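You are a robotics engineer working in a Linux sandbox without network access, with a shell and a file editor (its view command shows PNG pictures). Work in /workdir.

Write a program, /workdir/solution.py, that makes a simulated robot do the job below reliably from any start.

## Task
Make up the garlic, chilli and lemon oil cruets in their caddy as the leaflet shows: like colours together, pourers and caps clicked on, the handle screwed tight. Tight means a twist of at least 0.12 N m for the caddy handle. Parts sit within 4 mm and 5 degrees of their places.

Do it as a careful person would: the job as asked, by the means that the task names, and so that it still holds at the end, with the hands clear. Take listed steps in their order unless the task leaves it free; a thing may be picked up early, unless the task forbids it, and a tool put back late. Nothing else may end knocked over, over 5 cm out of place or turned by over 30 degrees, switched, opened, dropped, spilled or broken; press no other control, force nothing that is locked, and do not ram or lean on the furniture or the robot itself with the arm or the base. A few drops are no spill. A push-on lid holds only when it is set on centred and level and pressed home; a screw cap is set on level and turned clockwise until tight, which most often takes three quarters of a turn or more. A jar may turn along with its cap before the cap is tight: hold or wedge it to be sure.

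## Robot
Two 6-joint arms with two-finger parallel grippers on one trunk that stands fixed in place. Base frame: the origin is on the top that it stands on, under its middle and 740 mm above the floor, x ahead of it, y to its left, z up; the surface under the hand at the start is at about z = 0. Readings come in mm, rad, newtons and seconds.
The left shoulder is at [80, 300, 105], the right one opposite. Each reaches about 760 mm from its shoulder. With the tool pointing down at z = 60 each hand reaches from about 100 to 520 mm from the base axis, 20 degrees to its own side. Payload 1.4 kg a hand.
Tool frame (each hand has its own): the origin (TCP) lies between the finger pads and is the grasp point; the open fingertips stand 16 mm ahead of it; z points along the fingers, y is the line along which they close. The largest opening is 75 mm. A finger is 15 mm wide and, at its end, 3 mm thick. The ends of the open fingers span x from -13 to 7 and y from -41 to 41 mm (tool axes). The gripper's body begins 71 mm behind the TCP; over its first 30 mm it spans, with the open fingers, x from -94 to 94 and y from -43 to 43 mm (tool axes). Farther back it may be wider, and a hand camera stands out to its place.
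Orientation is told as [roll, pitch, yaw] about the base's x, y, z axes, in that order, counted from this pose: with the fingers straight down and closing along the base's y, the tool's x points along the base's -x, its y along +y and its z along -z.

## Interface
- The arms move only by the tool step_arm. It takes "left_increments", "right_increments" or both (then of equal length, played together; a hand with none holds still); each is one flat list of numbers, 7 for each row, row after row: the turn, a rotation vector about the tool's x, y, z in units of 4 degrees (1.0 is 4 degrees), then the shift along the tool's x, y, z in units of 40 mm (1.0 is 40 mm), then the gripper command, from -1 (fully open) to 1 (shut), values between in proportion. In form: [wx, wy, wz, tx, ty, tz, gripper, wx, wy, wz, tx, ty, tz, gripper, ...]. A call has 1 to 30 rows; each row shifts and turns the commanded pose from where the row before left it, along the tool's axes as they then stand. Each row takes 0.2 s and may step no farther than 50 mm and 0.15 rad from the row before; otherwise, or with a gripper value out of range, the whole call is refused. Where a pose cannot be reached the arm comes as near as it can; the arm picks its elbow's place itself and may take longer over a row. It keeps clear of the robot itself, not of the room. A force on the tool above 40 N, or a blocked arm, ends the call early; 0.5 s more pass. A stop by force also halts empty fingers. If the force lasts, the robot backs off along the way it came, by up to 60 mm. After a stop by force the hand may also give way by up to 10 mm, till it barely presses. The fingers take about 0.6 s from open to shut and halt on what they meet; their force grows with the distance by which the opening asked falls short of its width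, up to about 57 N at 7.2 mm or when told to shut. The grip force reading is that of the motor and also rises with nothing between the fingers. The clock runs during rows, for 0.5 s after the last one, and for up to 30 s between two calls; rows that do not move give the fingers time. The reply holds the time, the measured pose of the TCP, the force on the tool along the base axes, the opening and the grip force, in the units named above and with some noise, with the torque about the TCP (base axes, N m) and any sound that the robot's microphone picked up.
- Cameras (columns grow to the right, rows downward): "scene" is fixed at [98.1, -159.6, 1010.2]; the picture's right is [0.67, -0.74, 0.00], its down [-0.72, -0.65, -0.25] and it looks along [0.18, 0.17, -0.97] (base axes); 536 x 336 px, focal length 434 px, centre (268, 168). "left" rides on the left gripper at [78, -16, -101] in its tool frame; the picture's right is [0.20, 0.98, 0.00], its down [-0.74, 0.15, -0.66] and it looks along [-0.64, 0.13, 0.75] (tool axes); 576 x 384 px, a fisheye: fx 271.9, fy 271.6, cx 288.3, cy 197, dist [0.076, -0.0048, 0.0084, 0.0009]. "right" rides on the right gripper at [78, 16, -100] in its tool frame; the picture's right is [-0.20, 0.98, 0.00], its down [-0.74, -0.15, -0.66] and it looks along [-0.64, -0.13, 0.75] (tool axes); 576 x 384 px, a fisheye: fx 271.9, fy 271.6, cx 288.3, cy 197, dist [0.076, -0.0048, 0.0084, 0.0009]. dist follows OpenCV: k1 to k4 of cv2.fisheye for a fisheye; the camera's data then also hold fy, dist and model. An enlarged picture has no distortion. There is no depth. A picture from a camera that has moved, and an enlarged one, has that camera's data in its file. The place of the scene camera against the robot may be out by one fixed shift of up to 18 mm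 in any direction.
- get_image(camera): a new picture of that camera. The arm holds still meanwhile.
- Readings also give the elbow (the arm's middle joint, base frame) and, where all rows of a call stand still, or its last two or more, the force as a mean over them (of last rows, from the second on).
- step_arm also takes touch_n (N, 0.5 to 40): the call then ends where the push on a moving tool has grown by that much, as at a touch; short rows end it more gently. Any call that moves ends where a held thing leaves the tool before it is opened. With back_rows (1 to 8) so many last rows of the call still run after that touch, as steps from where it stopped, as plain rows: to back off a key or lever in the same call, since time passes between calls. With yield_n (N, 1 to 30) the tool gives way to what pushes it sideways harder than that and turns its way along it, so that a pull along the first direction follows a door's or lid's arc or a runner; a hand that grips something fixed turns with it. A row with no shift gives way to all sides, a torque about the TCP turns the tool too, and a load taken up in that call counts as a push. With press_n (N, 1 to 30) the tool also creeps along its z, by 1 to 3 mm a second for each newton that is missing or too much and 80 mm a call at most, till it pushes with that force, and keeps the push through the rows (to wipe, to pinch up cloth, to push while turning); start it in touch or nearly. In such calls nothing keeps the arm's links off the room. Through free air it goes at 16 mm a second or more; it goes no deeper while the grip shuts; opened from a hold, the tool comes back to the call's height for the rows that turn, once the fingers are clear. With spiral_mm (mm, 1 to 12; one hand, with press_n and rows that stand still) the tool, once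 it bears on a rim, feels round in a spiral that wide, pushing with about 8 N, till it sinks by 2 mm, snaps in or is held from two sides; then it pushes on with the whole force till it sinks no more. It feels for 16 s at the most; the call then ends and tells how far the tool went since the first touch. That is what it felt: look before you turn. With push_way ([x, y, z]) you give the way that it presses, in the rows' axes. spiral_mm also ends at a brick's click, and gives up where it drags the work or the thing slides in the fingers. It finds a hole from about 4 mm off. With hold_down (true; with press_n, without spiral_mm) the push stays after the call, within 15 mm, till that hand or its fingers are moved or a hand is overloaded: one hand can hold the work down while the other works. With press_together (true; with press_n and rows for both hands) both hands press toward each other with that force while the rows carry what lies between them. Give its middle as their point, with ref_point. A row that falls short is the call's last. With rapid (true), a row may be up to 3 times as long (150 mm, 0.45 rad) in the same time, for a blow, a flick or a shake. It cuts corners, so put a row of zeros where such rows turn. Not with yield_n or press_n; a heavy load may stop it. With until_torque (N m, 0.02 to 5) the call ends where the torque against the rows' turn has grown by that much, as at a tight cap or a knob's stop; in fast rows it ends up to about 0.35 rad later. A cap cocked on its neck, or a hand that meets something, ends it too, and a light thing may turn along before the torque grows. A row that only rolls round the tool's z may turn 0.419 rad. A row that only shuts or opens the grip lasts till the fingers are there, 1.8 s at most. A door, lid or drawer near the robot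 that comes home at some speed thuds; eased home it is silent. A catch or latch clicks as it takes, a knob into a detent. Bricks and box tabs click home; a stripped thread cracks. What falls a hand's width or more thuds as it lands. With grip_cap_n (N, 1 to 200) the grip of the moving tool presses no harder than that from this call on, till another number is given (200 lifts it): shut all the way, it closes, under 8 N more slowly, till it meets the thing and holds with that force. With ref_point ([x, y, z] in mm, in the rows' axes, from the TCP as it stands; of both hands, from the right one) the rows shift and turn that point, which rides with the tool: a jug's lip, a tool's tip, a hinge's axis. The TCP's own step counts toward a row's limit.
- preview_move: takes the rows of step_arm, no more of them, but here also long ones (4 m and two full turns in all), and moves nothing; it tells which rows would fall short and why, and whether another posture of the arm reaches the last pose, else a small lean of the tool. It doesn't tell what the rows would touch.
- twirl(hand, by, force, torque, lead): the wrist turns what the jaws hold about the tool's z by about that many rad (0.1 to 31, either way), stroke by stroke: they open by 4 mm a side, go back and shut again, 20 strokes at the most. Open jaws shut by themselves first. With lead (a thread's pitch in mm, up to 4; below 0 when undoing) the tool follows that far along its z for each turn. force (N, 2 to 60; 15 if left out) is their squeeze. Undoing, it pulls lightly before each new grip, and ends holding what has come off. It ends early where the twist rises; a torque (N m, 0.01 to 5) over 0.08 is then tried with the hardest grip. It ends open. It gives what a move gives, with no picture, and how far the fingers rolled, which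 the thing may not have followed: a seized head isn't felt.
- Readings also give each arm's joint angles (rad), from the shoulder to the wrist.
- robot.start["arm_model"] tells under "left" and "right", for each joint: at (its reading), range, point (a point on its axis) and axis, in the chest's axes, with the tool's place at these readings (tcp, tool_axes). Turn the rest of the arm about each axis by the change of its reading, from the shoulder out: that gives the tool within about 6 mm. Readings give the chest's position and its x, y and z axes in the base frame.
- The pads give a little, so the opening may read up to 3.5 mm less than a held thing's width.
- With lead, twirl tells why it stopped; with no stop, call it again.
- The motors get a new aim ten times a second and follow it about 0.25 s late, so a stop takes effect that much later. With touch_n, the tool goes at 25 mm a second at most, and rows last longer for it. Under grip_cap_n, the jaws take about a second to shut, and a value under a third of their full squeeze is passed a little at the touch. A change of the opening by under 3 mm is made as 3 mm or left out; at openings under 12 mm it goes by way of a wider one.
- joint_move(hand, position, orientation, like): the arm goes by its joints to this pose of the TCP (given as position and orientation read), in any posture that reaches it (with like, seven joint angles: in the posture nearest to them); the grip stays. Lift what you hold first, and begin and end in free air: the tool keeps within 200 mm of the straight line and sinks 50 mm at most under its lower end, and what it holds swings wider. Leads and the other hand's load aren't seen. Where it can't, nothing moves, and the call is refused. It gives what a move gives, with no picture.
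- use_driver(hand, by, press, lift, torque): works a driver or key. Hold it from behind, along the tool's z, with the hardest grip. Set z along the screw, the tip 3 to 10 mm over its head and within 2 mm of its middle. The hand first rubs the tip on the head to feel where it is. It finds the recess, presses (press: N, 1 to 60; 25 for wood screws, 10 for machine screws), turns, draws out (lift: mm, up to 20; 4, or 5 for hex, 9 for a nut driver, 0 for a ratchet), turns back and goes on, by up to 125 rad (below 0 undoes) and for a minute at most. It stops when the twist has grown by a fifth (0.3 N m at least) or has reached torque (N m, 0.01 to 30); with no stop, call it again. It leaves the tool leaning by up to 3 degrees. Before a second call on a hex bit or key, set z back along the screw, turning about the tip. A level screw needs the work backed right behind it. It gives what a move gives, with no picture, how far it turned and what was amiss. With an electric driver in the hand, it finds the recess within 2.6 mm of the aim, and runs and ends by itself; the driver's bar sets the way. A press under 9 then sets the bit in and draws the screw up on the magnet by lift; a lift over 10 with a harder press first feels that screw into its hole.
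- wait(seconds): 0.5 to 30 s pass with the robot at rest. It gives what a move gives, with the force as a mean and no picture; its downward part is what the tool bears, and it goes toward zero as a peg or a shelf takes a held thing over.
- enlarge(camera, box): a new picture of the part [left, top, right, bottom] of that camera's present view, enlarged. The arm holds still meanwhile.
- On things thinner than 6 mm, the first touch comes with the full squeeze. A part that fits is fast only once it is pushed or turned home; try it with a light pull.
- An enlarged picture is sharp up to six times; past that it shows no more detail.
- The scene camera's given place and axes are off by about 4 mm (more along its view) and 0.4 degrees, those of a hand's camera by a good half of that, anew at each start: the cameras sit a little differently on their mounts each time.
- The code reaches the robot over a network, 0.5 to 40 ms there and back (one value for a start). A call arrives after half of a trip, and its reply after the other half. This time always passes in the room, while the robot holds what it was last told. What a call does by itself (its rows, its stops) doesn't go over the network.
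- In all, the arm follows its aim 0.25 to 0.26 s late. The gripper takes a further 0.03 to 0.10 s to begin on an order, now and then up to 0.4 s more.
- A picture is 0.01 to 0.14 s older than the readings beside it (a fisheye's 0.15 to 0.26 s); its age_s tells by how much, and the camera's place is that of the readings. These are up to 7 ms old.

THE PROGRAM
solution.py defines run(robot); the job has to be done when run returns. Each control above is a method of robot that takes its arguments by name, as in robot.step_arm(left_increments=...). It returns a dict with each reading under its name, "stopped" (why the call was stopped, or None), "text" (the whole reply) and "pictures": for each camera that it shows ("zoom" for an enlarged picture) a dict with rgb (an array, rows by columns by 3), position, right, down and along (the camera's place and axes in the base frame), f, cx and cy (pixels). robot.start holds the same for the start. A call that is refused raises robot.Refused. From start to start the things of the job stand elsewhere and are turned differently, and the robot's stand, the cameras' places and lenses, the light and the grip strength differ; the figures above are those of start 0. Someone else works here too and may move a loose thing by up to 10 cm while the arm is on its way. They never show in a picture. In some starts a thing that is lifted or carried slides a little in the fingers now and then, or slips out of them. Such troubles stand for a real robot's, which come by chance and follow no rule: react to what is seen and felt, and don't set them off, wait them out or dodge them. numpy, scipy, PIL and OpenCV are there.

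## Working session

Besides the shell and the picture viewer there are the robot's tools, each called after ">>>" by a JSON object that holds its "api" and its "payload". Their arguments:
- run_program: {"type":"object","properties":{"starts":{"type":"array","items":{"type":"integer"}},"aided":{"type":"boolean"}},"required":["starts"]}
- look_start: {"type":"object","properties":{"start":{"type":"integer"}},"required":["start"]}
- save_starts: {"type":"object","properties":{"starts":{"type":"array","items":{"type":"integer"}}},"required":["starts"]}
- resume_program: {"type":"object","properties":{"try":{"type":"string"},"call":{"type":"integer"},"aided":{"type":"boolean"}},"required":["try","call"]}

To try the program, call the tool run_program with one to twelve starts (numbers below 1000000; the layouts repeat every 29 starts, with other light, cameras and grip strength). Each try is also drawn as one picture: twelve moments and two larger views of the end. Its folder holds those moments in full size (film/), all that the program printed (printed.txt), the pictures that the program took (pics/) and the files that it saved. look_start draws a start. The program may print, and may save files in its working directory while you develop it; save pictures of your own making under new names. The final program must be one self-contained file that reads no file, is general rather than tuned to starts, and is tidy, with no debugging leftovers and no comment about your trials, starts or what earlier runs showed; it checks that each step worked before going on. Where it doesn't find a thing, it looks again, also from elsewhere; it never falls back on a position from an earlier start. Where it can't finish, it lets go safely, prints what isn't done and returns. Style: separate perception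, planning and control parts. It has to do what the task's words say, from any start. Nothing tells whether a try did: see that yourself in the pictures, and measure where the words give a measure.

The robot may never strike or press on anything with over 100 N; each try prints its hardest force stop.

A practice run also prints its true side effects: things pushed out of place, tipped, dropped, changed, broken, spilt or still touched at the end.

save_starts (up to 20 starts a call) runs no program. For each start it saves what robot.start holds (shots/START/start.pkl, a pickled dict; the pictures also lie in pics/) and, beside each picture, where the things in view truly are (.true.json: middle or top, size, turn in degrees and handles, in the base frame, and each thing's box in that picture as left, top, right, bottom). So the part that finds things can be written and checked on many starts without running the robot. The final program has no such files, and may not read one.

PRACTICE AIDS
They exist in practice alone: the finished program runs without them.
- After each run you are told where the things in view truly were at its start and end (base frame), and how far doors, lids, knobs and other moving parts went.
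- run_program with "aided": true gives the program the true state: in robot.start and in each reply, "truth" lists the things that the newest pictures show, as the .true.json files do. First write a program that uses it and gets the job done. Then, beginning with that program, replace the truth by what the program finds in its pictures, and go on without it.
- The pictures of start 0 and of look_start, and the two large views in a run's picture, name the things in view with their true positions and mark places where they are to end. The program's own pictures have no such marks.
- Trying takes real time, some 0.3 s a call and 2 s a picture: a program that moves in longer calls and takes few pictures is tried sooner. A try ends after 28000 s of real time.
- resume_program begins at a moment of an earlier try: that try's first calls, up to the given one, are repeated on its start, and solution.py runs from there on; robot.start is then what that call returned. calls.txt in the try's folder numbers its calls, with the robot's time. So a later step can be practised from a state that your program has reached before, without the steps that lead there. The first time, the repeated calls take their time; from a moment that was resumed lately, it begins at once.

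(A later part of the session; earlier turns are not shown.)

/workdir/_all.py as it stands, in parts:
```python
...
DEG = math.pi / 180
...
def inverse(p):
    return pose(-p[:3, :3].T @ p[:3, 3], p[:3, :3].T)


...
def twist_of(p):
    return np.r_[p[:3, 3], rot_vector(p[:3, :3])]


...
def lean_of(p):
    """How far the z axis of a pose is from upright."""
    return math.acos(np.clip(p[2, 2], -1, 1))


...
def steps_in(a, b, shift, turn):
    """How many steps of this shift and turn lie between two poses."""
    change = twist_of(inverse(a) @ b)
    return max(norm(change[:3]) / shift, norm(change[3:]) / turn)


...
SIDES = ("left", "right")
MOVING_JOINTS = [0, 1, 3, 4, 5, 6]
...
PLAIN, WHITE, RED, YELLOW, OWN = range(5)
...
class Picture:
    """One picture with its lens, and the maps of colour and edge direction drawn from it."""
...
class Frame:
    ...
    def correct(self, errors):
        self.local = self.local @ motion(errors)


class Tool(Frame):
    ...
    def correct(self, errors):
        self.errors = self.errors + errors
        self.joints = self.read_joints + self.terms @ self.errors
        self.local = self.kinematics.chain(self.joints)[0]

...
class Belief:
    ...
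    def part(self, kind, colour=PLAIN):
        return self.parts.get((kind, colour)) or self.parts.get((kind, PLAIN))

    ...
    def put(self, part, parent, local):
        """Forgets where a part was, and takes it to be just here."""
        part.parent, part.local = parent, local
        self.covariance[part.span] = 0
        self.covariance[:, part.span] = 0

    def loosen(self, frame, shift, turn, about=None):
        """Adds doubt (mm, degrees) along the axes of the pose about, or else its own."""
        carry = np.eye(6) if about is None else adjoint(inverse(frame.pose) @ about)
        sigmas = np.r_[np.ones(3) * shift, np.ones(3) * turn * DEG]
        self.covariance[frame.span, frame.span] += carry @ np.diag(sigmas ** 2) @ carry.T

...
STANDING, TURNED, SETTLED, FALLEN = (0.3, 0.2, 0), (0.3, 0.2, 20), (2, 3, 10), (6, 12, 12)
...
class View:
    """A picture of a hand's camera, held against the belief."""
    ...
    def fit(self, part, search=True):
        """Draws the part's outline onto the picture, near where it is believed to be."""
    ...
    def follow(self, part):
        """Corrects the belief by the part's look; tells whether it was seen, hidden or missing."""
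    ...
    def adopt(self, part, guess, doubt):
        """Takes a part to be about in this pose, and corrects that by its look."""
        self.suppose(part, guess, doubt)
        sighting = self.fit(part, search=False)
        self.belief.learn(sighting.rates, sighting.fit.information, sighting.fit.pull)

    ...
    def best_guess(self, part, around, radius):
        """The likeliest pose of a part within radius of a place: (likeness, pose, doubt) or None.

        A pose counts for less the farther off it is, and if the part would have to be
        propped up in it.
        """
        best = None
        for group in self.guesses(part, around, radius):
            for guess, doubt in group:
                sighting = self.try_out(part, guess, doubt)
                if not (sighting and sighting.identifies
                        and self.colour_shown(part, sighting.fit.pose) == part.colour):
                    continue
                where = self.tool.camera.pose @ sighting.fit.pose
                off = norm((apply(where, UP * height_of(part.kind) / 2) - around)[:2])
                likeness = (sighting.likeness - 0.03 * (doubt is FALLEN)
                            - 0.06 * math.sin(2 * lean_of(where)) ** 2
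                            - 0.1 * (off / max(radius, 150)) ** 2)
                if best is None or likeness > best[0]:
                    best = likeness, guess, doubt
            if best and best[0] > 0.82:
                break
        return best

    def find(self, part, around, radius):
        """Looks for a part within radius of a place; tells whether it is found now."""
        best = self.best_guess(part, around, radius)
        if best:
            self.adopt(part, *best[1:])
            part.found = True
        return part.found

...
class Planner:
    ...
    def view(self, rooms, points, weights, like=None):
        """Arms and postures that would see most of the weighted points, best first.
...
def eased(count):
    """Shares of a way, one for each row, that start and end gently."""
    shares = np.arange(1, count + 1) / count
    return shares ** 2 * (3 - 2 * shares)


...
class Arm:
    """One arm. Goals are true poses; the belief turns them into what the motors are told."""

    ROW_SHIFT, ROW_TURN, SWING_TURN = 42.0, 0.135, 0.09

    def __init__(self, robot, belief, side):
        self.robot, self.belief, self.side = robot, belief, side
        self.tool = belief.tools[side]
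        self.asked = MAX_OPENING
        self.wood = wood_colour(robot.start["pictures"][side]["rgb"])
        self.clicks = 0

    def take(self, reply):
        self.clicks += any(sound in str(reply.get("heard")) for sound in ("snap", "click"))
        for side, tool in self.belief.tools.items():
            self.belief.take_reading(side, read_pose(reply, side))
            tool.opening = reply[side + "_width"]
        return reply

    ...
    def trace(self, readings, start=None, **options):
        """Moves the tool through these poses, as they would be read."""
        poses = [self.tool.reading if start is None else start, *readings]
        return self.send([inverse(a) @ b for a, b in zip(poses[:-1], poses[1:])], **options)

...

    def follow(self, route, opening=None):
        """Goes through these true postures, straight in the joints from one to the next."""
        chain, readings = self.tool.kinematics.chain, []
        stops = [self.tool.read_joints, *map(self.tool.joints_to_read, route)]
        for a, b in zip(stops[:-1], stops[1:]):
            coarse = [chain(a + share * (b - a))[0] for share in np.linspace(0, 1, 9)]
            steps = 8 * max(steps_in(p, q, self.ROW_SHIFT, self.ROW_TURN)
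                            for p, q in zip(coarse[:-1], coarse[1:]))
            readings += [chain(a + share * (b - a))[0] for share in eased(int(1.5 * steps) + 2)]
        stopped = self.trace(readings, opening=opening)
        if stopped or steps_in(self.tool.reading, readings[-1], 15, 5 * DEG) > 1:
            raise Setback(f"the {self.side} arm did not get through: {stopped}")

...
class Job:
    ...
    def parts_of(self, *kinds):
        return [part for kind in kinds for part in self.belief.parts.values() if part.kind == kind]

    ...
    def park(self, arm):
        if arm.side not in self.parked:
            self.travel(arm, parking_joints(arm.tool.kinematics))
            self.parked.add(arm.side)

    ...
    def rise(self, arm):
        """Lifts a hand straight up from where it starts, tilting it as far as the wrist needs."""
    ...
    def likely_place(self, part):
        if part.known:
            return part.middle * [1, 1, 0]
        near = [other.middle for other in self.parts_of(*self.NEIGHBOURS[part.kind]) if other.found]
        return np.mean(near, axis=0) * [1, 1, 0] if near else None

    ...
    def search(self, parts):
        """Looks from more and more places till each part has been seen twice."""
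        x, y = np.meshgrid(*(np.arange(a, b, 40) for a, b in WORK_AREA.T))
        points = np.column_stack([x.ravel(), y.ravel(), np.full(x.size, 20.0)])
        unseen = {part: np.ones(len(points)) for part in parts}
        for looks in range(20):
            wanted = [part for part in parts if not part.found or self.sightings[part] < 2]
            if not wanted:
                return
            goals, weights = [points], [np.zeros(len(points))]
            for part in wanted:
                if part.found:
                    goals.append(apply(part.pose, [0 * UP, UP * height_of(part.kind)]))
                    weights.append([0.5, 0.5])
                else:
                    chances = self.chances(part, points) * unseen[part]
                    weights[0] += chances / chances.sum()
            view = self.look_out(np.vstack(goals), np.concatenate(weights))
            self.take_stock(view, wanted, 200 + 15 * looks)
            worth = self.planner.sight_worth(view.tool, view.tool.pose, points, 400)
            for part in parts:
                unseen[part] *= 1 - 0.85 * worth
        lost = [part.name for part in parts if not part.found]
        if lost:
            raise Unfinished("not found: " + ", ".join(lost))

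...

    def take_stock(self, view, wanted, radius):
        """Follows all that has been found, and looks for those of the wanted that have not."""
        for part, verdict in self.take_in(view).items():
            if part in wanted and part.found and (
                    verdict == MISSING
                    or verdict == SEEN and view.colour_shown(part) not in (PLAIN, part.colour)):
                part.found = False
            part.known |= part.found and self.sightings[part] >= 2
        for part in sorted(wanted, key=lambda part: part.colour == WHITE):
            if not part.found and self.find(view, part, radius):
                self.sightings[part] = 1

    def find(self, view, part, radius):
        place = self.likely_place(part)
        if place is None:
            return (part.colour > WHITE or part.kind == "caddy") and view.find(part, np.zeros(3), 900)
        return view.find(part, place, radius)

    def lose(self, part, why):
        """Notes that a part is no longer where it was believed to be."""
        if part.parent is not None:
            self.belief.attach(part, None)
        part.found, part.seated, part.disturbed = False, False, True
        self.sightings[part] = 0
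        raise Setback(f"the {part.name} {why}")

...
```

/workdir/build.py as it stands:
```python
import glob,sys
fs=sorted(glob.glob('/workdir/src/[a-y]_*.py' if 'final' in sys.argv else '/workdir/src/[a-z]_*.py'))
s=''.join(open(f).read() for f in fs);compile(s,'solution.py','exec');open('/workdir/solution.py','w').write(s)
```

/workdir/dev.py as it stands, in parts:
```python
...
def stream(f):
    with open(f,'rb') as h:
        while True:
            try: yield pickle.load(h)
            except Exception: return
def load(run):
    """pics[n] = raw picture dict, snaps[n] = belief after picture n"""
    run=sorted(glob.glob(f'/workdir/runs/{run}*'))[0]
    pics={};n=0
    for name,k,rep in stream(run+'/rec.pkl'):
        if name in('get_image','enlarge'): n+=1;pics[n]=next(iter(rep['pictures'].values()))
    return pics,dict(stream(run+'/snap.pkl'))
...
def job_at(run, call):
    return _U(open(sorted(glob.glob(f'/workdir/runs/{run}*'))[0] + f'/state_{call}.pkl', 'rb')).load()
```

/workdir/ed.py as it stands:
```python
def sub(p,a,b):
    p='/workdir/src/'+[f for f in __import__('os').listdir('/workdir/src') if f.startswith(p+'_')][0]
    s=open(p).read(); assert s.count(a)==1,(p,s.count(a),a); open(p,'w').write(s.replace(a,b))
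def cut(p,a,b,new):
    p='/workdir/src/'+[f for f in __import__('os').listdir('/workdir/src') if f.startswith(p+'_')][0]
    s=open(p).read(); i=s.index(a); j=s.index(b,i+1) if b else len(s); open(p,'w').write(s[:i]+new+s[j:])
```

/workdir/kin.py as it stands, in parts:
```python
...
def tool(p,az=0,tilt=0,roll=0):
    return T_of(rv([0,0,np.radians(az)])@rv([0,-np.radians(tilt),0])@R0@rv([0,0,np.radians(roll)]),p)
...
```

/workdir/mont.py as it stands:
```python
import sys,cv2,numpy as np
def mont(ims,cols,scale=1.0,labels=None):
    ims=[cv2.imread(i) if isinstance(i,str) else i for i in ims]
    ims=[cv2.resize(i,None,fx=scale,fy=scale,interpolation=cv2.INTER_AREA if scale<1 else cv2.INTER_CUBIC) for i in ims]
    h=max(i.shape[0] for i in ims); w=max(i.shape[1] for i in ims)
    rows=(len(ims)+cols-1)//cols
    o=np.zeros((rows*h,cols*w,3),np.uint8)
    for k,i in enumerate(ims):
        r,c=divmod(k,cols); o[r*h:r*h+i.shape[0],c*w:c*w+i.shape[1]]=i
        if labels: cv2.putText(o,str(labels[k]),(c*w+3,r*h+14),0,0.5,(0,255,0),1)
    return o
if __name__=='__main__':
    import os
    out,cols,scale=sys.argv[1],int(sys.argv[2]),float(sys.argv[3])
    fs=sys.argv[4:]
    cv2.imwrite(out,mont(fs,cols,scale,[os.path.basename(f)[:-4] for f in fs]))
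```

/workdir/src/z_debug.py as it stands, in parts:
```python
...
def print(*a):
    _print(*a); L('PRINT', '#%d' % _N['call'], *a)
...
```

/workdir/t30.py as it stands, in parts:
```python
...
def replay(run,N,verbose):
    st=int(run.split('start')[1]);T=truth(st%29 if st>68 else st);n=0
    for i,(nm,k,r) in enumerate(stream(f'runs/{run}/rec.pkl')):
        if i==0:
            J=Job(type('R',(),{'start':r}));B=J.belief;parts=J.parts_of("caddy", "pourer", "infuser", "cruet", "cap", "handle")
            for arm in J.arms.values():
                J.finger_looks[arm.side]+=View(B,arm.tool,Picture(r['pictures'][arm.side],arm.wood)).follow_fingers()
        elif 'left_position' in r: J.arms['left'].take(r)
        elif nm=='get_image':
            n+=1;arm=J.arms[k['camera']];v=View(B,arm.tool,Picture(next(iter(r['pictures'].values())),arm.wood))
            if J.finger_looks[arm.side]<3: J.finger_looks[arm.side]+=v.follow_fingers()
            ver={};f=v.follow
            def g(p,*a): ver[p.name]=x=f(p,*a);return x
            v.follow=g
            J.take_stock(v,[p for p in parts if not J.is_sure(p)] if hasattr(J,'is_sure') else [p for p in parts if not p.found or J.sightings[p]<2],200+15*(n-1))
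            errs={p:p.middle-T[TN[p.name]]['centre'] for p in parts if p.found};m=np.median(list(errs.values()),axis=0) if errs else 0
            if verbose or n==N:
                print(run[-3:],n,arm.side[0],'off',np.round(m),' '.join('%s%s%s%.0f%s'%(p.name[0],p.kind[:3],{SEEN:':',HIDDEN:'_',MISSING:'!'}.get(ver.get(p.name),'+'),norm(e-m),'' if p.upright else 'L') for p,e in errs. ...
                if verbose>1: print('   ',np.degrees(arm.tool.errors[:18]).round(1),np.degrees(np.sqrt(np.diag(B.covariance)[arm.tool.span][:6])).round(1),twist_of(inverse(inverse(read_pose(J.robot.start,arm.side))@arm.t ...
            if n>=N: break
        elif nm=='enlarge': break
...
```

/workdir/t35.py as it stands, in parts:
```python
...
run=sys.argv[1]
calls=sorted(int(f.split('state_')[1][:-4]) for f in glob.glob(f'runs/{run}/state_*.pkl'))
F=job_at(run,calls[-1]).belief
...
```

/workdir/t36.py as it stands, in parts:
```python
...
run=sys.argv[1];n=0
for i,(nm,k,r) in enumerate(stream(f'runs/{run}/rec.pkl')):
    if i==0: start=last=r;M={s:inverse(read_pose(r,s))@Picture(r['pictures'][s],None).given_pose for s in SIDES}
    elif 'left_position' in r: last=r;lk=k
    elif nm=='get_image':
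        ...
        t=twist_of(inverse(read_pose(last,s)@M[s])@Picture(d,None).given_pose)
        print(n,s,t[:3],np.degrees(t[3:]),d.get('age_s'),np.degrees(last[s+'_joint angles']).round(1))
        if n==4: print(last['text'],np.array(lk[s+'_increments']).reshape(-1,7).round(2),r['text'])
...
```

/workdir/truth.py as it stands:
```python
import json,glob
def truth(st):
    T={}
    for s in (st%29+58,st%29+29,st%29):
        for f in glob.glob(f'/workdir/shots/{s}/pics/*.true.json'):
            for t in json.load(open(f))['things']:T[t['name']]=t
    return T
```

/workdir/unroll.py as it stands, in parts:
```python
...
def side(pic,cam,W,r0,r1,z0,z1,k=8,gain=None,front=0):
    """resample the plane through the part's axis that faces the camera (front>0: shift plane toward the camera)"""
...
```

View /workdir/m.png

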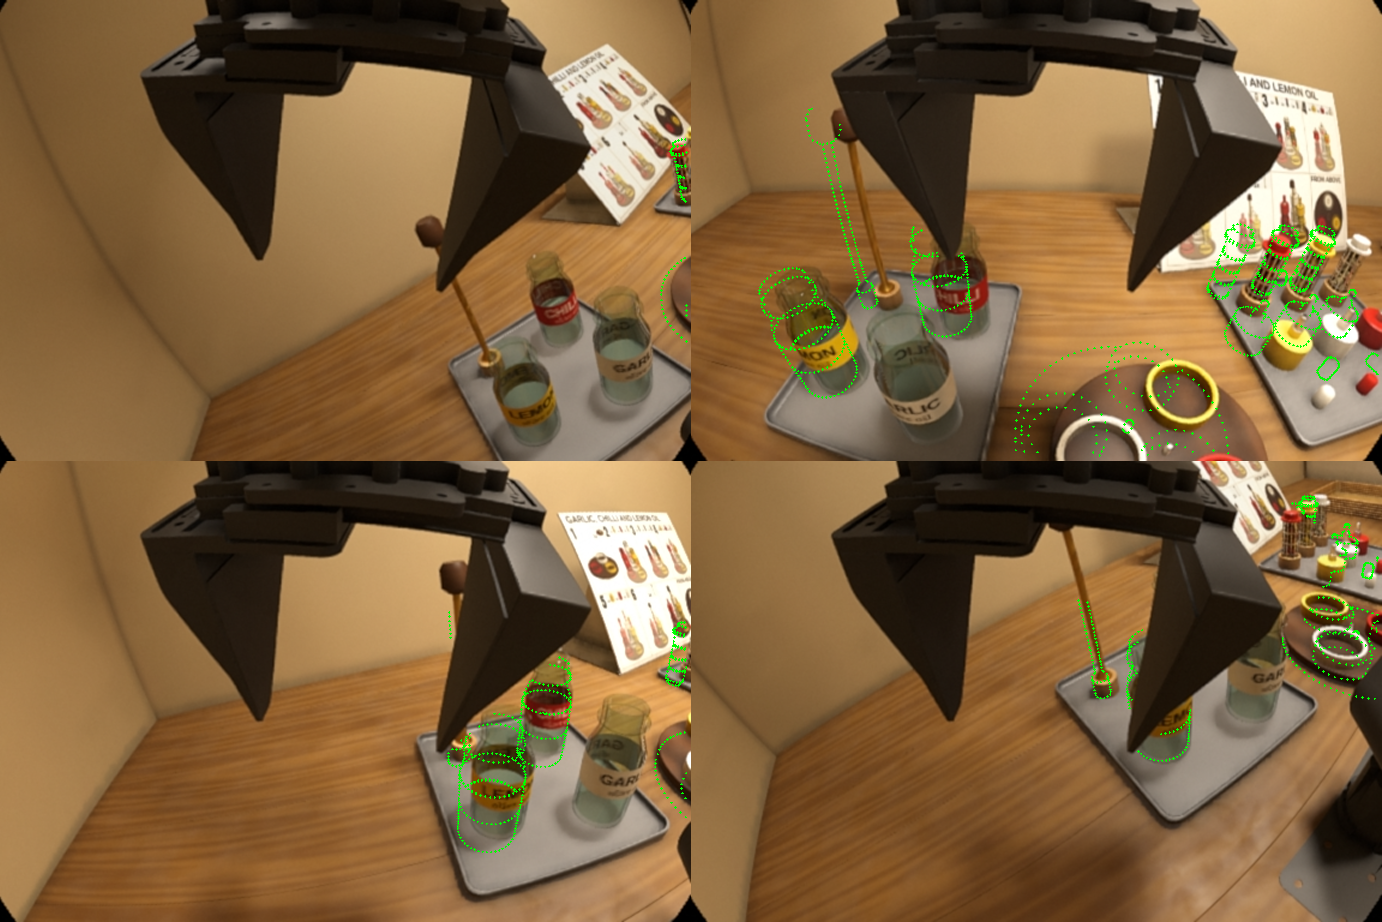

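```bash
cd /workdir && cat > t34.py <<'E'
# camera pose of each whole picture against the final map and calibration, each picture on its own
exec(open('dev.py').read())
run=sys.argv[1];n=0
calls=sorted(int(f.split('state_')[1][:-4]) for f in glob.glob(f'runs/{run}/state_*.pkl'))
F=job_at(run,calls[min(int(sys.argv[3]),len(calls)-1)]).belief;prev={};mv={}
for i,(nm,k,r) in enumerate(stream(f'runs/{run}/rec.pkl')):
    if i==0: start=r;last=r
    elif 'left_position' in r:
        for s in SIDES:
            d=np.array(r[s+'_joint angles'])-last[s+'_joint angles']
            if abs(d).max()>.02: mv[s]=d[MOVING_JOINTS]
        last=r
    elif nm=='enlarge': n+=1
    elif nm=='get_image':
        n+=1
        J=Job(type('R',(),{'start':start}));B=J.belief
        J.arms['left'].take(last);arm=J.arms[k['camera']];t=arm.tool;t.correct(np.r_[F.tools[arm.side].errors[:18],np.zeros(6)]);t.camera.local=F.tools[arm.side].camera.local
        ps=J.parts_of('pourer','infuser','caddy','handle')
        for p in ps:
            B.put(p,None,F.parts[p.kind,p.colour].pose);p.found=True;B.loosen(p,(.5,.5,.3),(.2,.2,0))
        v=View(B,t,Picture(next(iter(r['pictures'].values())),arm.wood));p0,q0=t.pose,t.joints
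        for rep in range(2):
            B.covariance[t.span,t.span]=np.diag((1.5*t.SIGMAS)**2);B.covariance[t.camera.span,t.camera.span]=0
            ss={p:v.fit(p) for p in ps};order=sorted([p for p in ps if ss[p]],key=lambda p:-ss[p].merit)
            ver={p.name:v.follow(p) for p in order}
        w=twist_of(inverse(p0)@t.pose);R=p0[:3,:3]
        print(n,arm.side[0],np.degrees(t.read_joints).round(),np.degrees(mv[arm.side]).round(),'shift',(R@w[:3]).round(),'turn',np.degrees(R@w[3:]).round(1),'dq',np.degrees(t.joints-q0).round(1),Counter(ver.values())['seen'],len(ver))
        if n>=int(sys.argv[2]): break
E
python3 t34.py 028_start139 60 9
```

```text
1 l [57. -3. 76. 71. 70. 19.] [ 56. -10.  12. -10. -20.  18.] shift [-2. -8. -2.] turn [ 1.5 -0.2  0.1] dq [ 1.8  2.  -2.2  1.   2.   0.8] 6 6
2 l [ 65. -16.  87.  83.  79.  19.] [  9. -13.  12.  12.   9.   1.] shift [ 1. -7. -3.] turn [0.9 0.6 0. ] dq [ 0.6  1.7 -0.6 -0.2  0.2  0.6] 6 7
3 l [-56. -38. 100.  84.  71. -76.] [-122.  -22.   13.    1.   -7.  -96.] shift [ 1. -3. 14.] turn [ 0.1  1.  -2.1] dq [ 0.8  2.7 -5.3  3.7 -0.2 -1.7] 2 2
4 l [ 44. -23. 107.  85. 102.  29.] [101.  16.   7.   1.  30. 105.] shift [14. 13.  1.] turn [1.7 0.1 2.4] dq [-4.9  1.4 -0.9  0.2  0.5 -2.7] 8 8
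5 l [-55. -22. 108.  80.  74. -73.] [ -99.    0.    1.   -5.  -27. -102.] shift [0. 0. 0.] turn [0. 0. 0.] dq [0. 0. 0. 0. 0. 0.] 0 2
6 l [-43. -23. 114.  75.  86. -84.] [ 12.  -1.   6.  -4.  12. -11.] shift [10.  6. -0.] turn [-0.2 -0.4 -0.8] dq [ 0.3  2.2 -1.1 -1.2 -0.6 -0.4] 7 7
7 r [ 56.  11.  79.  69.  97. -21.] [ 82.  38.  -7. -16.   7. -21.] shift [-1.  7.  1.] turn [-0.5  0.1 -1.1] dq [ 0.9  2.1 -2.9  1.6  0.9  1.8] 2 2
8 l [ 37. -14. 103.  75. 110.  82.] [ 61.   8.  18. -12.  19.  81.] shift [0. 0. 0.] turn [0. 0. 0.] dq [0. 0. 0. 0. 0. 0.] 0 1
9 l [ 16. -29. 111.  73.  88.  30.] [-21. -15.   8.  -2. -21. -52.] shift [-2. -4.  2.] turn [ 0.8 -1.  -0.2] dq [ 2.6 -0.6 -0.1 -0.1  2.2  1.5] 3 3
10 l [ 16. -31. 123.  77. 109.  43.] [ 0. -2. 12.  4. 21. 13.] shift [ 5.  1. -2.] turn [ 0.8 -1.  -0.3] dq [ 0.3  0.   0.8 -1.6  1.  -0.3] 1 1
14 l [ 56. -26. 129.  61. 103.  27.] [ 39.   7.  -6.  -6.  -6. -16.] shift [-0.  2.  2.] turn [ 0.2  0.2 -0.2] dq [-0.3 -0.1 -0.5  0.8 -0.2 -0.4] 7 7
18 l [  6.  -6. 106.  65.  93.   6.] [-48.  23. -26.   6.  -9. -19.] shift [-0. -0.  4.] turn [ 0.3 -0.9 -0.1] dq [ 0.2 -0.9 -0.1  0.   0.4  0. ] 1 1
20 l [ 49. -15.  99.  76. 116.  66.] [43. -9. -7. 11. 24. 60.] shift [ 4.  1. -8.] turn [ 1.1 -0.4  0.2] dq [-0.2  0.3  1.7 -1.6  0.9 -0.5] 1 1
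21 l [ 31. -16. 104.  85.  86. -23.] [-18.  -1.   5.   9. -30. -90.] shift [ 3.  1. -2.] turn [-0.2  0.5 -0. ] dq [-1.1  0.7 -0.1 -0.2 -0.7 -1. ] 4 4
22 l [  7.  -6. 105.  66.  93.   8.] [-24.  10.   1. -19.   7.  32.] shift [-6. -5. -5.] turn [-1.4  1.3 -0.1] dq [ 0.2 -0.2  1.1  0.2 -1.4  0.6] 1 1
26 l [ 70. -14. 119.  61.  91.  -2.] [ 61.  -9.   4.   4.  -3. -11.] shift [-14.  56.   2.] turn [2.3 0.5 3.8] dq [ -1.9 -10.9   6.    7.1   0.9   1.7] 1 5
30 l [-20. -20. 115.  70.  89.  -3.] [-88.  -6.  -6.  13.   0.   0.] shift [2. 2. 3.] turn [ 0.4 -0.6  0.2] dq [-0.1  0.2 -0.7 -0.1  0.2  0. ] 1 1
34 l [ 52.  -5. 113.  58.  95.   9.] [ 71.  16. -15.  -2.   6.  12.] shift [ 0.  1. -0.] turn [ 0.4 -0.  -0.3] dq [-0.1  0.  -0.   0.2  0.1 -0.5] 5 5
38 r [ 75.  10.  71.  78.  80. -16.] [ 99.  38. -17.  -6. -10. -16.] shift [0. 0. 0.] turn [0. 0. 0.] dq [0. 0. 0. 0. 0. 0.] 0 1
39 r [ 72.  -2.  77.  78.  99. -10.] [ -3. -12.   6.   1.  19.   6.] shift [-5.  6. -5.] turn [-1.1  0.4 -0.7] dq [ 1.4  1.7 -0.8  0.6  0.9  2. ] 3 3
40 r [ 80.  19.  66.  75.  95. -37.] [  8.  22. -11.  -3.  -4. -27.] shift [0. 0. 0.] turn [0. 0. 0.] dq [0. 0. 0. 0. 0. 0.] 0 2
41 r [74.  1. 68. 79. 85. 10.] [ -7. -18.   2.   5. -10.  47.] shift [-1.  2. -8.] turn [-1.4  0.3 -0.1] dq [ 0.5  0.8  0.7 -0.1  0.5  0.5] 5 6
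42 r [ 37. -16. 110.  67.  90.  -8.] [-37. -17.  42. -12.   5. -18.] shift [ 1. 13. -4.] turn [-0.8  0.7 -1.2] dq [ 2.7  2.7 -1.3 -0.3  1.4  3.7] 8 8
43 r [ 45. -25. 129.  36.  73.  -5.] [  9. -10.  18. -31. -17.   3.] shift [  1.   8. -10.] turn [-1.4  2.  -1. ] dq [ 1.4  3.4 -0.7 -0.9  1.2  2.1] 5 5
44 r [ 15. -22. 119.  46.  88.  -5.] [-30.   3.  -9.   9.  15.  -0.] shift [ 1. 24. -4.] turn [-0.1  0.5  3.3] dq [ 4.8  2.  -0.6 -1.   0.9  1.2] 3 3
48 r [76. 27. 44. 72. 87. -7.] [ 62.  48. -78.  30.  -1.  -1.] shift [35. -4. 74.] turn [12.2 -4.9 -5. ] dq [-3.8 -2.3 -9.1 -1.7  1.4  0.5] 0 1
51 l [  2. -30. 113.  85.  93.   4.] [26. -5. 27. -3.  1.  2.] shift [-0.  1.  2.] turn [ 0.4 -0.8 -0.2] dq [ 0.2 -0.7 -0.1 -0.1  0.4 -0.2] 1 3
53 l [  1. -19. 114.  75.  66. -31.] [ -1.   3.  43.  -0.  -6. -79.] shift [ 2.  4. -1.] turn [-0.1 -0.4 -0.7] dq [-1.3  0.4 -0.1  0.3 -0.6 -2.1] 4 7
56 l [ 4.  6. 96. 78. 63. 64.] [ 30.  31.   9. -10. -28.  62.] shift [ 1.  4. -1.] turn [ 0.4 -1.4 -1. ] dq [-0.5 -0.3  0.4 -0.6  0.3 -1.7] 1 1
```

```bash
cd /workdir && cat > exp.py <<'E'
def _exp(job):
    for arm in job.arms.values(): job.rise(arm)
    job.park(job.arms['right']); arm = job.arms['left']
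    A, Bq, C = (np.radians(q) for q in ([-56.4,-38.2,99.9,84,71.5,-76.1],[44.3,-22.5,106.7,85,101.8,28.8],[75,-22.5,106.7,85,115,70]))
    mid = np.radians([40,-22.5,106.7,85,98,25]); ims = []
    def shot():
        ims.append(cv2.cvtColor(next(iter(job.robot.get_image(camera='left')['pictures'].values()))['rgb'], cv2.COLOR_RGB2GRAY))
        if len(ims) > 1:
            pts = cv2.goodFeaturesToTrack(ims[-1][:170], 80, .02, 8)
            nxt, ok, _ = cv2.calcOpticalFlowPyrLK(ims[-1], ims[0], pts, None, winSize=(31, 31), maxLevel=4)
            print('   flow', np.median((nxt - pts)[ok[:, 0] > 0][:, 0], axis=0), np.degrees(arm.tool.read_joints))
    arm.follow([Bq]); arm.take(job.robot.wait(seconds=2)); shot()
    for name, q in (('A', A), ('C', C), ('A', A), ('mid', mid)):
        arm.follow([q]); t0 = arm.take(job.robot.wait(seconds=1))['t']; arm.follow([Bq]); print(name); shot()
        arm.take(job.robot.wait(seconds=.5)); shot(); arm.take(job.robot.wait(seconds=2)); shot()
Job.run = _exp; Job.clear_hands = lambda job: None
E
python3 build.py
```

```text
(no output)
```

>>> {"api": "run_program", "payload": {"starts": [139], "aided": true}}

```text
start 139: the program ran to its end; ended at 54 s after 38 calls; force stops 0; side effects: none; picture: runs/029_start139/film.png
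truly, at the start (base frame, mm): cruet caddy middle [175.0, 91.0, 15.0], turned 3.0 degrees; garlic oil cruet middle [212.0, 274.0, 62.0], turned -97.0 degrees; garlic infuser middle [340.0, -230.0, 54.0], turned -90.0 degrees; chilli oil cruet middle [323.0, 261.0, 62.0], turned -97.0 degrees; chilli infuser middle [340.0, -80.0, 54.0], turned -90.0 degrees; lemon oil cruet middle [245.0, 369.0, 62.0], turned -97.0 degrees; lemon infuser middle [340.0, -155.0, 54.0], turned -90.0 degrees; white pourer middle [262.0, -155.0, 33.0], turned -90.0 degrees; white spout cap middle [196.0, -85.0, 15.0], turned -90.0 degrees; red pourer middle [262.0, -233.0, 33.0], turned -90.0 degrees; red spout cap middle [196.0, -155.0, 15.0], turned -90.0 degrees; yellow pourer middle [262.0, -77.0, 33.0], turned -90.0 degrees; yellow spout cap middle [185.0, -243.0, 12.0], turned -120.0 degrees; caddy handle middle [349.0, 357.0, 114.0], turned -97.0 degrees; cruet tray middle [279.0, 315.0, 13.0], turned -97.0 degrees; leaflet middle [534.0, -178.0, 133.0], turned -83.0 degrees
truly, at the end (base frame, mm): cruet caddy middle [175.0, 91.0, 15.0], turned 3.0 degrees; garlic oil cruet middle [212.0, 274.0, 62.0], turned -97.0 degrees; garlic infuser middle [340.0, -230.0, 54.0], turned -90.0 degrees; chilli oil cruet middle [323.0, 261.0, 62.0], turned -97.0 degrees; chilli infuser middle [340.0, -80.0, 54.0], turned -90.0 degrees; lemon oil cruet middle [245.0, 369.0, 62.0], turned -97.0 degrees; lemon infuser middle [340.0, -155.0, 54.0], turned -90.0 degrees; white pourer middle [262.0, -155.0, 33.0], turned -90.0 degrees; white spout cap middle [196.0, -85.0, 15.0], turned -90.0 degrees; red pourer middle [262.0, -233.0, 33.0], turned -90.0 degrees; red spout cap middle [196.0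, -155.0, 15.0], turned -90.0 degrees; yellow pourer middle [262.0, -77.0, 33.0], turned -90.0 degrees; yellow spout cap middle [185.0, -243.0, 12.0], turned -120.0 degrees; caddy handle middle [349.0, 357.0, 114.0], turned -97.0 degrees; cruet tray middle [279.0, 315.0, 13.0], turned -97.0 degrees; pourer tray middle [270.0, -155.0, 13.0], turned -90.0 degrees
A
   flow [23.35  7.54] [ 44.09 -22.74 106.48  84.92 101.75  27.63]
   flow [ 0.36 -0.48] [ 44.54 -22.79 106.57  84.87 101.81  28.45]
   flow [-0.68 -1.21] [ 44.56 -22.78 106.56  84.87 101.82  28.48]
C
   flow [ 1.94 -2.35] [ 44.34 -22.67 106.53  85.39 101.97  29.01]
   flow [ 2.13 -2.27] [ 44.34 -22.67 106.53  85.39 101.97  29.01]
   flow [ 2.   -2.38] [ 44.31 -22.69 106.57  85.37 101.96  28.98]
A
   flow [23.75  3.86] [ 43.79 -22.94 106.94  85.07 101.58  27.38]
   flow [ 1.14 -4.01] [ 44.16 -22.95 106.93  85.03 101.58  28.13]
   flow [ 0.85 -4.12] [ 44.19 -22.93 106.89  85.05 101.58  28.15]
mid
   flow [ 0.08 -3.27] [ 44.15 -22.83 106.94  84.72 101.48  28.09]
   flow [ 0.13 -3.26] [ 44.1  -22.74 106.88  84.78 101.41  28.04]
   flow [ 0.07 -3.27] [ 44.1  -22.74 106.85  84.8  101.41  28.04]
calls 38 pics 13 cpu 1
```

```bash
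cd /workdir && rm exp.py
cat > /tmp/e.py <<'E'
from ed import *
sub('f','ROW_SHIFT, ROW_TURN, SWING_TURN = 42.0, 0.135, 0.09','ROW_SHIFT, ROW_TURN, SWING_TURN = 42.0, 0.135, 0.09')
cut('f','    def follow(self, route','        if stopped or steps_in(self.tool.reading, readings[-1]','''    def follow(self, route, opening=None):
        """Goes through these true postures, straight in the joints, and comes to rest."""
        chain, readings = self.tool.kinematics.chain, []
        stops = [self.tool.read_joints, *map(self.tool.joints_to_read, route)]
        for a, b in zip(stops[:-1], stops[1:]):
            coarse = [chain(a + share * (b - a))[0] for share in np.linspace(0, 1, 9)]
            steps = max(np.abs(b - a).max() / self.ROW_TURN,
                        *(8 * steps_in(p, q, self.ROW_SHIFT, self.ROW_TURN)
                          for p, q in zip(coarse[:-1], coarse[1:])))
            readings += [chain(a + share * (b - a))[0] for share in eased(int(1.5 * steps) + 2)]
        stopped = self.trace(readings, still=3, opening=opening)
''')
sub('d','''                likeness = (sighting.likeness - 0.03 * (doubt is FALLEN)
''','''                likeness = (sighting.likeness - 0.04 * (lean_of(where) > 25 * DEG)
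''')
sub('d','''        A pose counts for less the farther off it is, and if the part would have to be
        propped up in it.''','''        A pose counts for less the farther off it is, if the part has fallen over in it,
        and if it would have to be propped up.''')
cut('d','    def find(self, part, around, radius):','            self.adopt(part, *best[1:])','''    def find(self, part, around, radius, least):
        """Looks for a part, of at least this likeness, near a place; tells whether it is found."""
        best = self.best_guess(part, around, radius)
        if best and best[0] > least:
''')
sub('g','self.take_stock(view, wanted, 200 + 15 * looks)','self.take_stock(view, wanted, looks)')
sub('g','def take_stock(self, view, wanted, radius):','def take_stock(self, view, wanted, looks):')
sub('g','self.find(view, part, radius):','self.find(view, part, looks):')
cut('g','    def find(self, view, part, radius):','    def lose(','''    def find(self, view, part, looks):
        """With each look the search goes wider, and asks less of a cap, which is soon imagined."""
        place, radius = self.likely_place(part), 200 + 15 * looks
        if place is None:
            if part.colour <= WHITE and part.kind != "caddy":
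                return False
            place, radius = np.zeros(3), 900
        return view.find(part, place, radius, 0.73 - 0.015 * looks if part.kind == "cap" else 0)

''')
E
python3 /tmp/e.py; sed -i 's/,200+15\*(n-1))/,n-1)/' t30.py; grep -n "\.find(" t1[046].py | head; (python3 t30.py 028_start139,028_start130,024_start2,024_start22,024_start28 3 1 > /tmp/a.txt &  python3 t30.py 028_start141,028_start118,024_start30,024_start5,024_start9 3 1; wait; cat /tmp/a.txt)
```

```text
t10.py:16:    ok=v.find(part,around,float(sys.argv[6]) if len(sys.argv)>6 else 330)
t16.py:15:            if v.find(p,c*[1,1,0]+[60,0,0],330): e=norm((p.middle-c)[:2]); out.append('%s%s:%.0f%s'%(p.name[0],k[:3],e,'!!' if e>35 else ''))
141 1 l off [10.  5. -0.] wpou+0 rpou+1 ypou+1 winf+2 rinf+1 yinf+2 wcap+2 rcap+2
141 2 l off [13.  6. -0.] ccad+3 wpou:0 rpou:0 ypou:1 winf:2 rinf:2 yinf:2 wcap:1 rcap:1
141 3 l off [14.  2. -0.] ccad:2 wpou:0 rpou:0 ypou:0 winf:2 rinf:2 yinf:2 wcap:1 rcap:1 ycap+7L
118 1 l off [-5. -7. -0.] wpou+1 rpou+1 ypou+2 winf+4 rinf+3 yinf+2 wcap+6L rcap+1 ycap+5L
118 2 l off [ -5. -13.  -0.] ccad+3 wpou:0 rpou:1 ypou:1 winf:4 rinf:2 yinf:1 wcap:4L rcap:0 ycap:5L
118 3 l off [ -6. -12.  -0.] ccad:3 wpou:1 rpou:1 ypou:1 winf:5 rinf:2 yinf:1 wcru+3 rcru+3 wcap:3L rcap:1 ycap:4L
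t30 1 l off [-2. -5. -0.] wpou+0 rpou+0 ypou+1 winf+3 rinf+1 yinf+1 wcap+1 rcap+0 ycap+4L
t30 2 l off [ -1. -10.  -0.] wpou:0 rpou:1 ypou:1 winf:2 rinf:1 yinf:1 wcap:1 rcap:0 ycap:1L
t30 3 l off [-4. -5. -0.] ccad+2 wpou:1 rpou:1 ypou:0 winf:2 rinf:1 yinf:1 wcru+4 rcru+3 wcap:1 rcap:1 ycap_1L hhan+8
rt5 1 l off [ 2. -3. -0.] ccad+14 wpou+1 rpou+5 ypou+4 winf+7 rinf+5 yinf+3 wcap+5 rcap+4
rt5 2 l off [ 2. -1. -0.] ccad:10 wpou:1 rpou:4 ypou:2 winf:5 rinf:4 yinf:3 wcap:3 rcap:3
rt5 3 l off [-1.  4. -0.] ccad:6 wpou_3 rpou_5 ypou_0 winf:6 rinf:2 yinf:4 wcru+9 rcru+11 ycru+12 wcap_2 rcap_4 hhan+14
rt9 1 l off [-8. -9. -0.] wpou+1 rpou+3 ypou+1 winf+3 rinf+1 yinf+1 wcap+2L rcap+2 ycap+5L
rt9 2 l off [-5. -6. -0.] wpou:0 rpou:1 ypou:1 winf:2 rinf:1 yinf:1 rcap:1 ycap:4L
rt9 3 l off [-2. -5. -0.] ccad+2 wpou:0 rpou:1 ypou:1 winf:2 rinf:1 yinf:1 wcap+0 rcap:0 ycap:3L
139 1 l off [14. 20. -0.] wpou+1 rpou+5 ypou+1 winf+1 rinf+2 yinf+2 rcap+2 ycap+4L
139 2 l off [14. 20. -0.] wpou:0 rpou:5 ypou:2 winf:3 rinf:6 yinf:4 wcap+2 rcap:1 ycap:5L
139 3 l off [15. 16. -0.] wpou_3 rpou_7 ypou_4 winf_0 rinf:5 yinf_3 rcru+13 ycru+20 wcap_4 rcap_4 ycap_3L hhan+19
130 1 l off [-3. -7. -0.] ccad+6 wpou+0 rpou+2 ypou+2 winf+3 rinf+3 yinf+2 wcap+2 rcap+1
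130 2 l off [ 3. -4. -0.] ccad:7 wpou:0 rpou:3 ypou:2 winf:4 rinf:4 yinf:3 wcap:3 rcap:2 ycap+6L
130 3 l off [-0.  0. -0.] ccad:4 wpou_2 rpou_4 ypou_1 winf_5 rinf:2 yinf_2 wcru+8 rcru+10 ycru+10 wcap_2 rcap_3 ycap_7L hhan+11
rt2 1 l off [-7. -8. -0.] wpou+1 rpou+1 ypou+1 winf+3 rinf+3 yinf+2 wcap+7L rcap+1 ycap+5L
rt2 2 l off [ -6. -15.  -0.] ccad+3 wpou:0 rpou:0 ypou:2 winf:4 rinf:2 yinf:1 wcap:5L rcap:0 ycap:5L
rt2 3 l off [ -7. -13.  -0.] ccad:2 wpou:1 rpou:1 ypou:1 winf:4 rinf:2 yinf:1 wcru+3 rcru+3 wcap:4L rcap:1 ycap:4L
t22 1 l off [-0.  2. -0.] ccad+2 wpou+1 rpou+1 ypou+1 winf+1 rinf+3 yinf+2 wcru+3 rcru+2 wcap+0 rcap+1 ycap+5L
t22 2 r off [-0. -4. -0.] ccad_3 wpou:1 rpou:1 ypou:1 winf:1 rinf:1 yinf:1 wcru_5 rcru_5 wcap:0 rcap:1 ycap:1L
t22 3 r off [-3. -4. -0.] ccad:3 wpou:2 rpou_2 ypou:0 winf:2 rinf:1 yinf:2 wcru:6 rcru:6 ycru+8 wcap:0 rcap_2 ycap_2L hhan+6
t28 1 l off [ 7.  3. -0.] wpou+0 rpou+1 ypou+2 winf+4 rinf+3 yinf+3 wcap+3 rcap+2 ycap+6L
t28 2 l off [ 6.  1. -0.] ccad+3 wpou:0 rpou:1 ypou:1 winf:2 rinf:2 yinf:1 wcap:1 rcap:1 ycap:3L
t28 3 l off [ 4.  1. -0.] ccad:2 wpou:0 rpou:1 ypou:1 winf:2 rinf:2 yinf:1 rcru+3 wcap:1 rcap:1 ycap:1L
```

```bash
cd /workdir && python3 -c "
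from truth import truth
for l in range(29):
    T=truth(l); print(l,[c for c in('white','red','yellow') if T[c+' spout cap']['centre'][2]<14],end='; ')
"; python3 build.py; cat summ.sh
```

```text
0 ['yellow']; 1 ['yellow']; 2 ['yellow']; 3 ['yellow']; 4 ['yellow']; 5 ['yellow']; 6 ['yellow']; 7 ['yellow']; 8 ['yellow']; 9 ['yellow']; 10 ['yellow']; 11 ['yellow']; 12 ['yellow']; 13 ['yellow']; 14 ['yellow']; 15 ['yellow']; 16 ['yellow']; 17 ['yellow']; 18 []; 19 ['yellow']; 20 ['yellow']; 21 ['yellow']; 22 ['yellow']; 23 ['yellow']; 24 ['yellow']; 25 ['yellow']; 26 ['yellow']; 27 ['yellow']; 28 ['yellow']; #!/bin/bash
# summ.sh NNN : printed lines of a batch
for d in runs/$1_*; do echo "== $d"; grep -E "^PRINT" $d/log.txt | cut -c7-${W:-130} | head -${N:-14}; done
```

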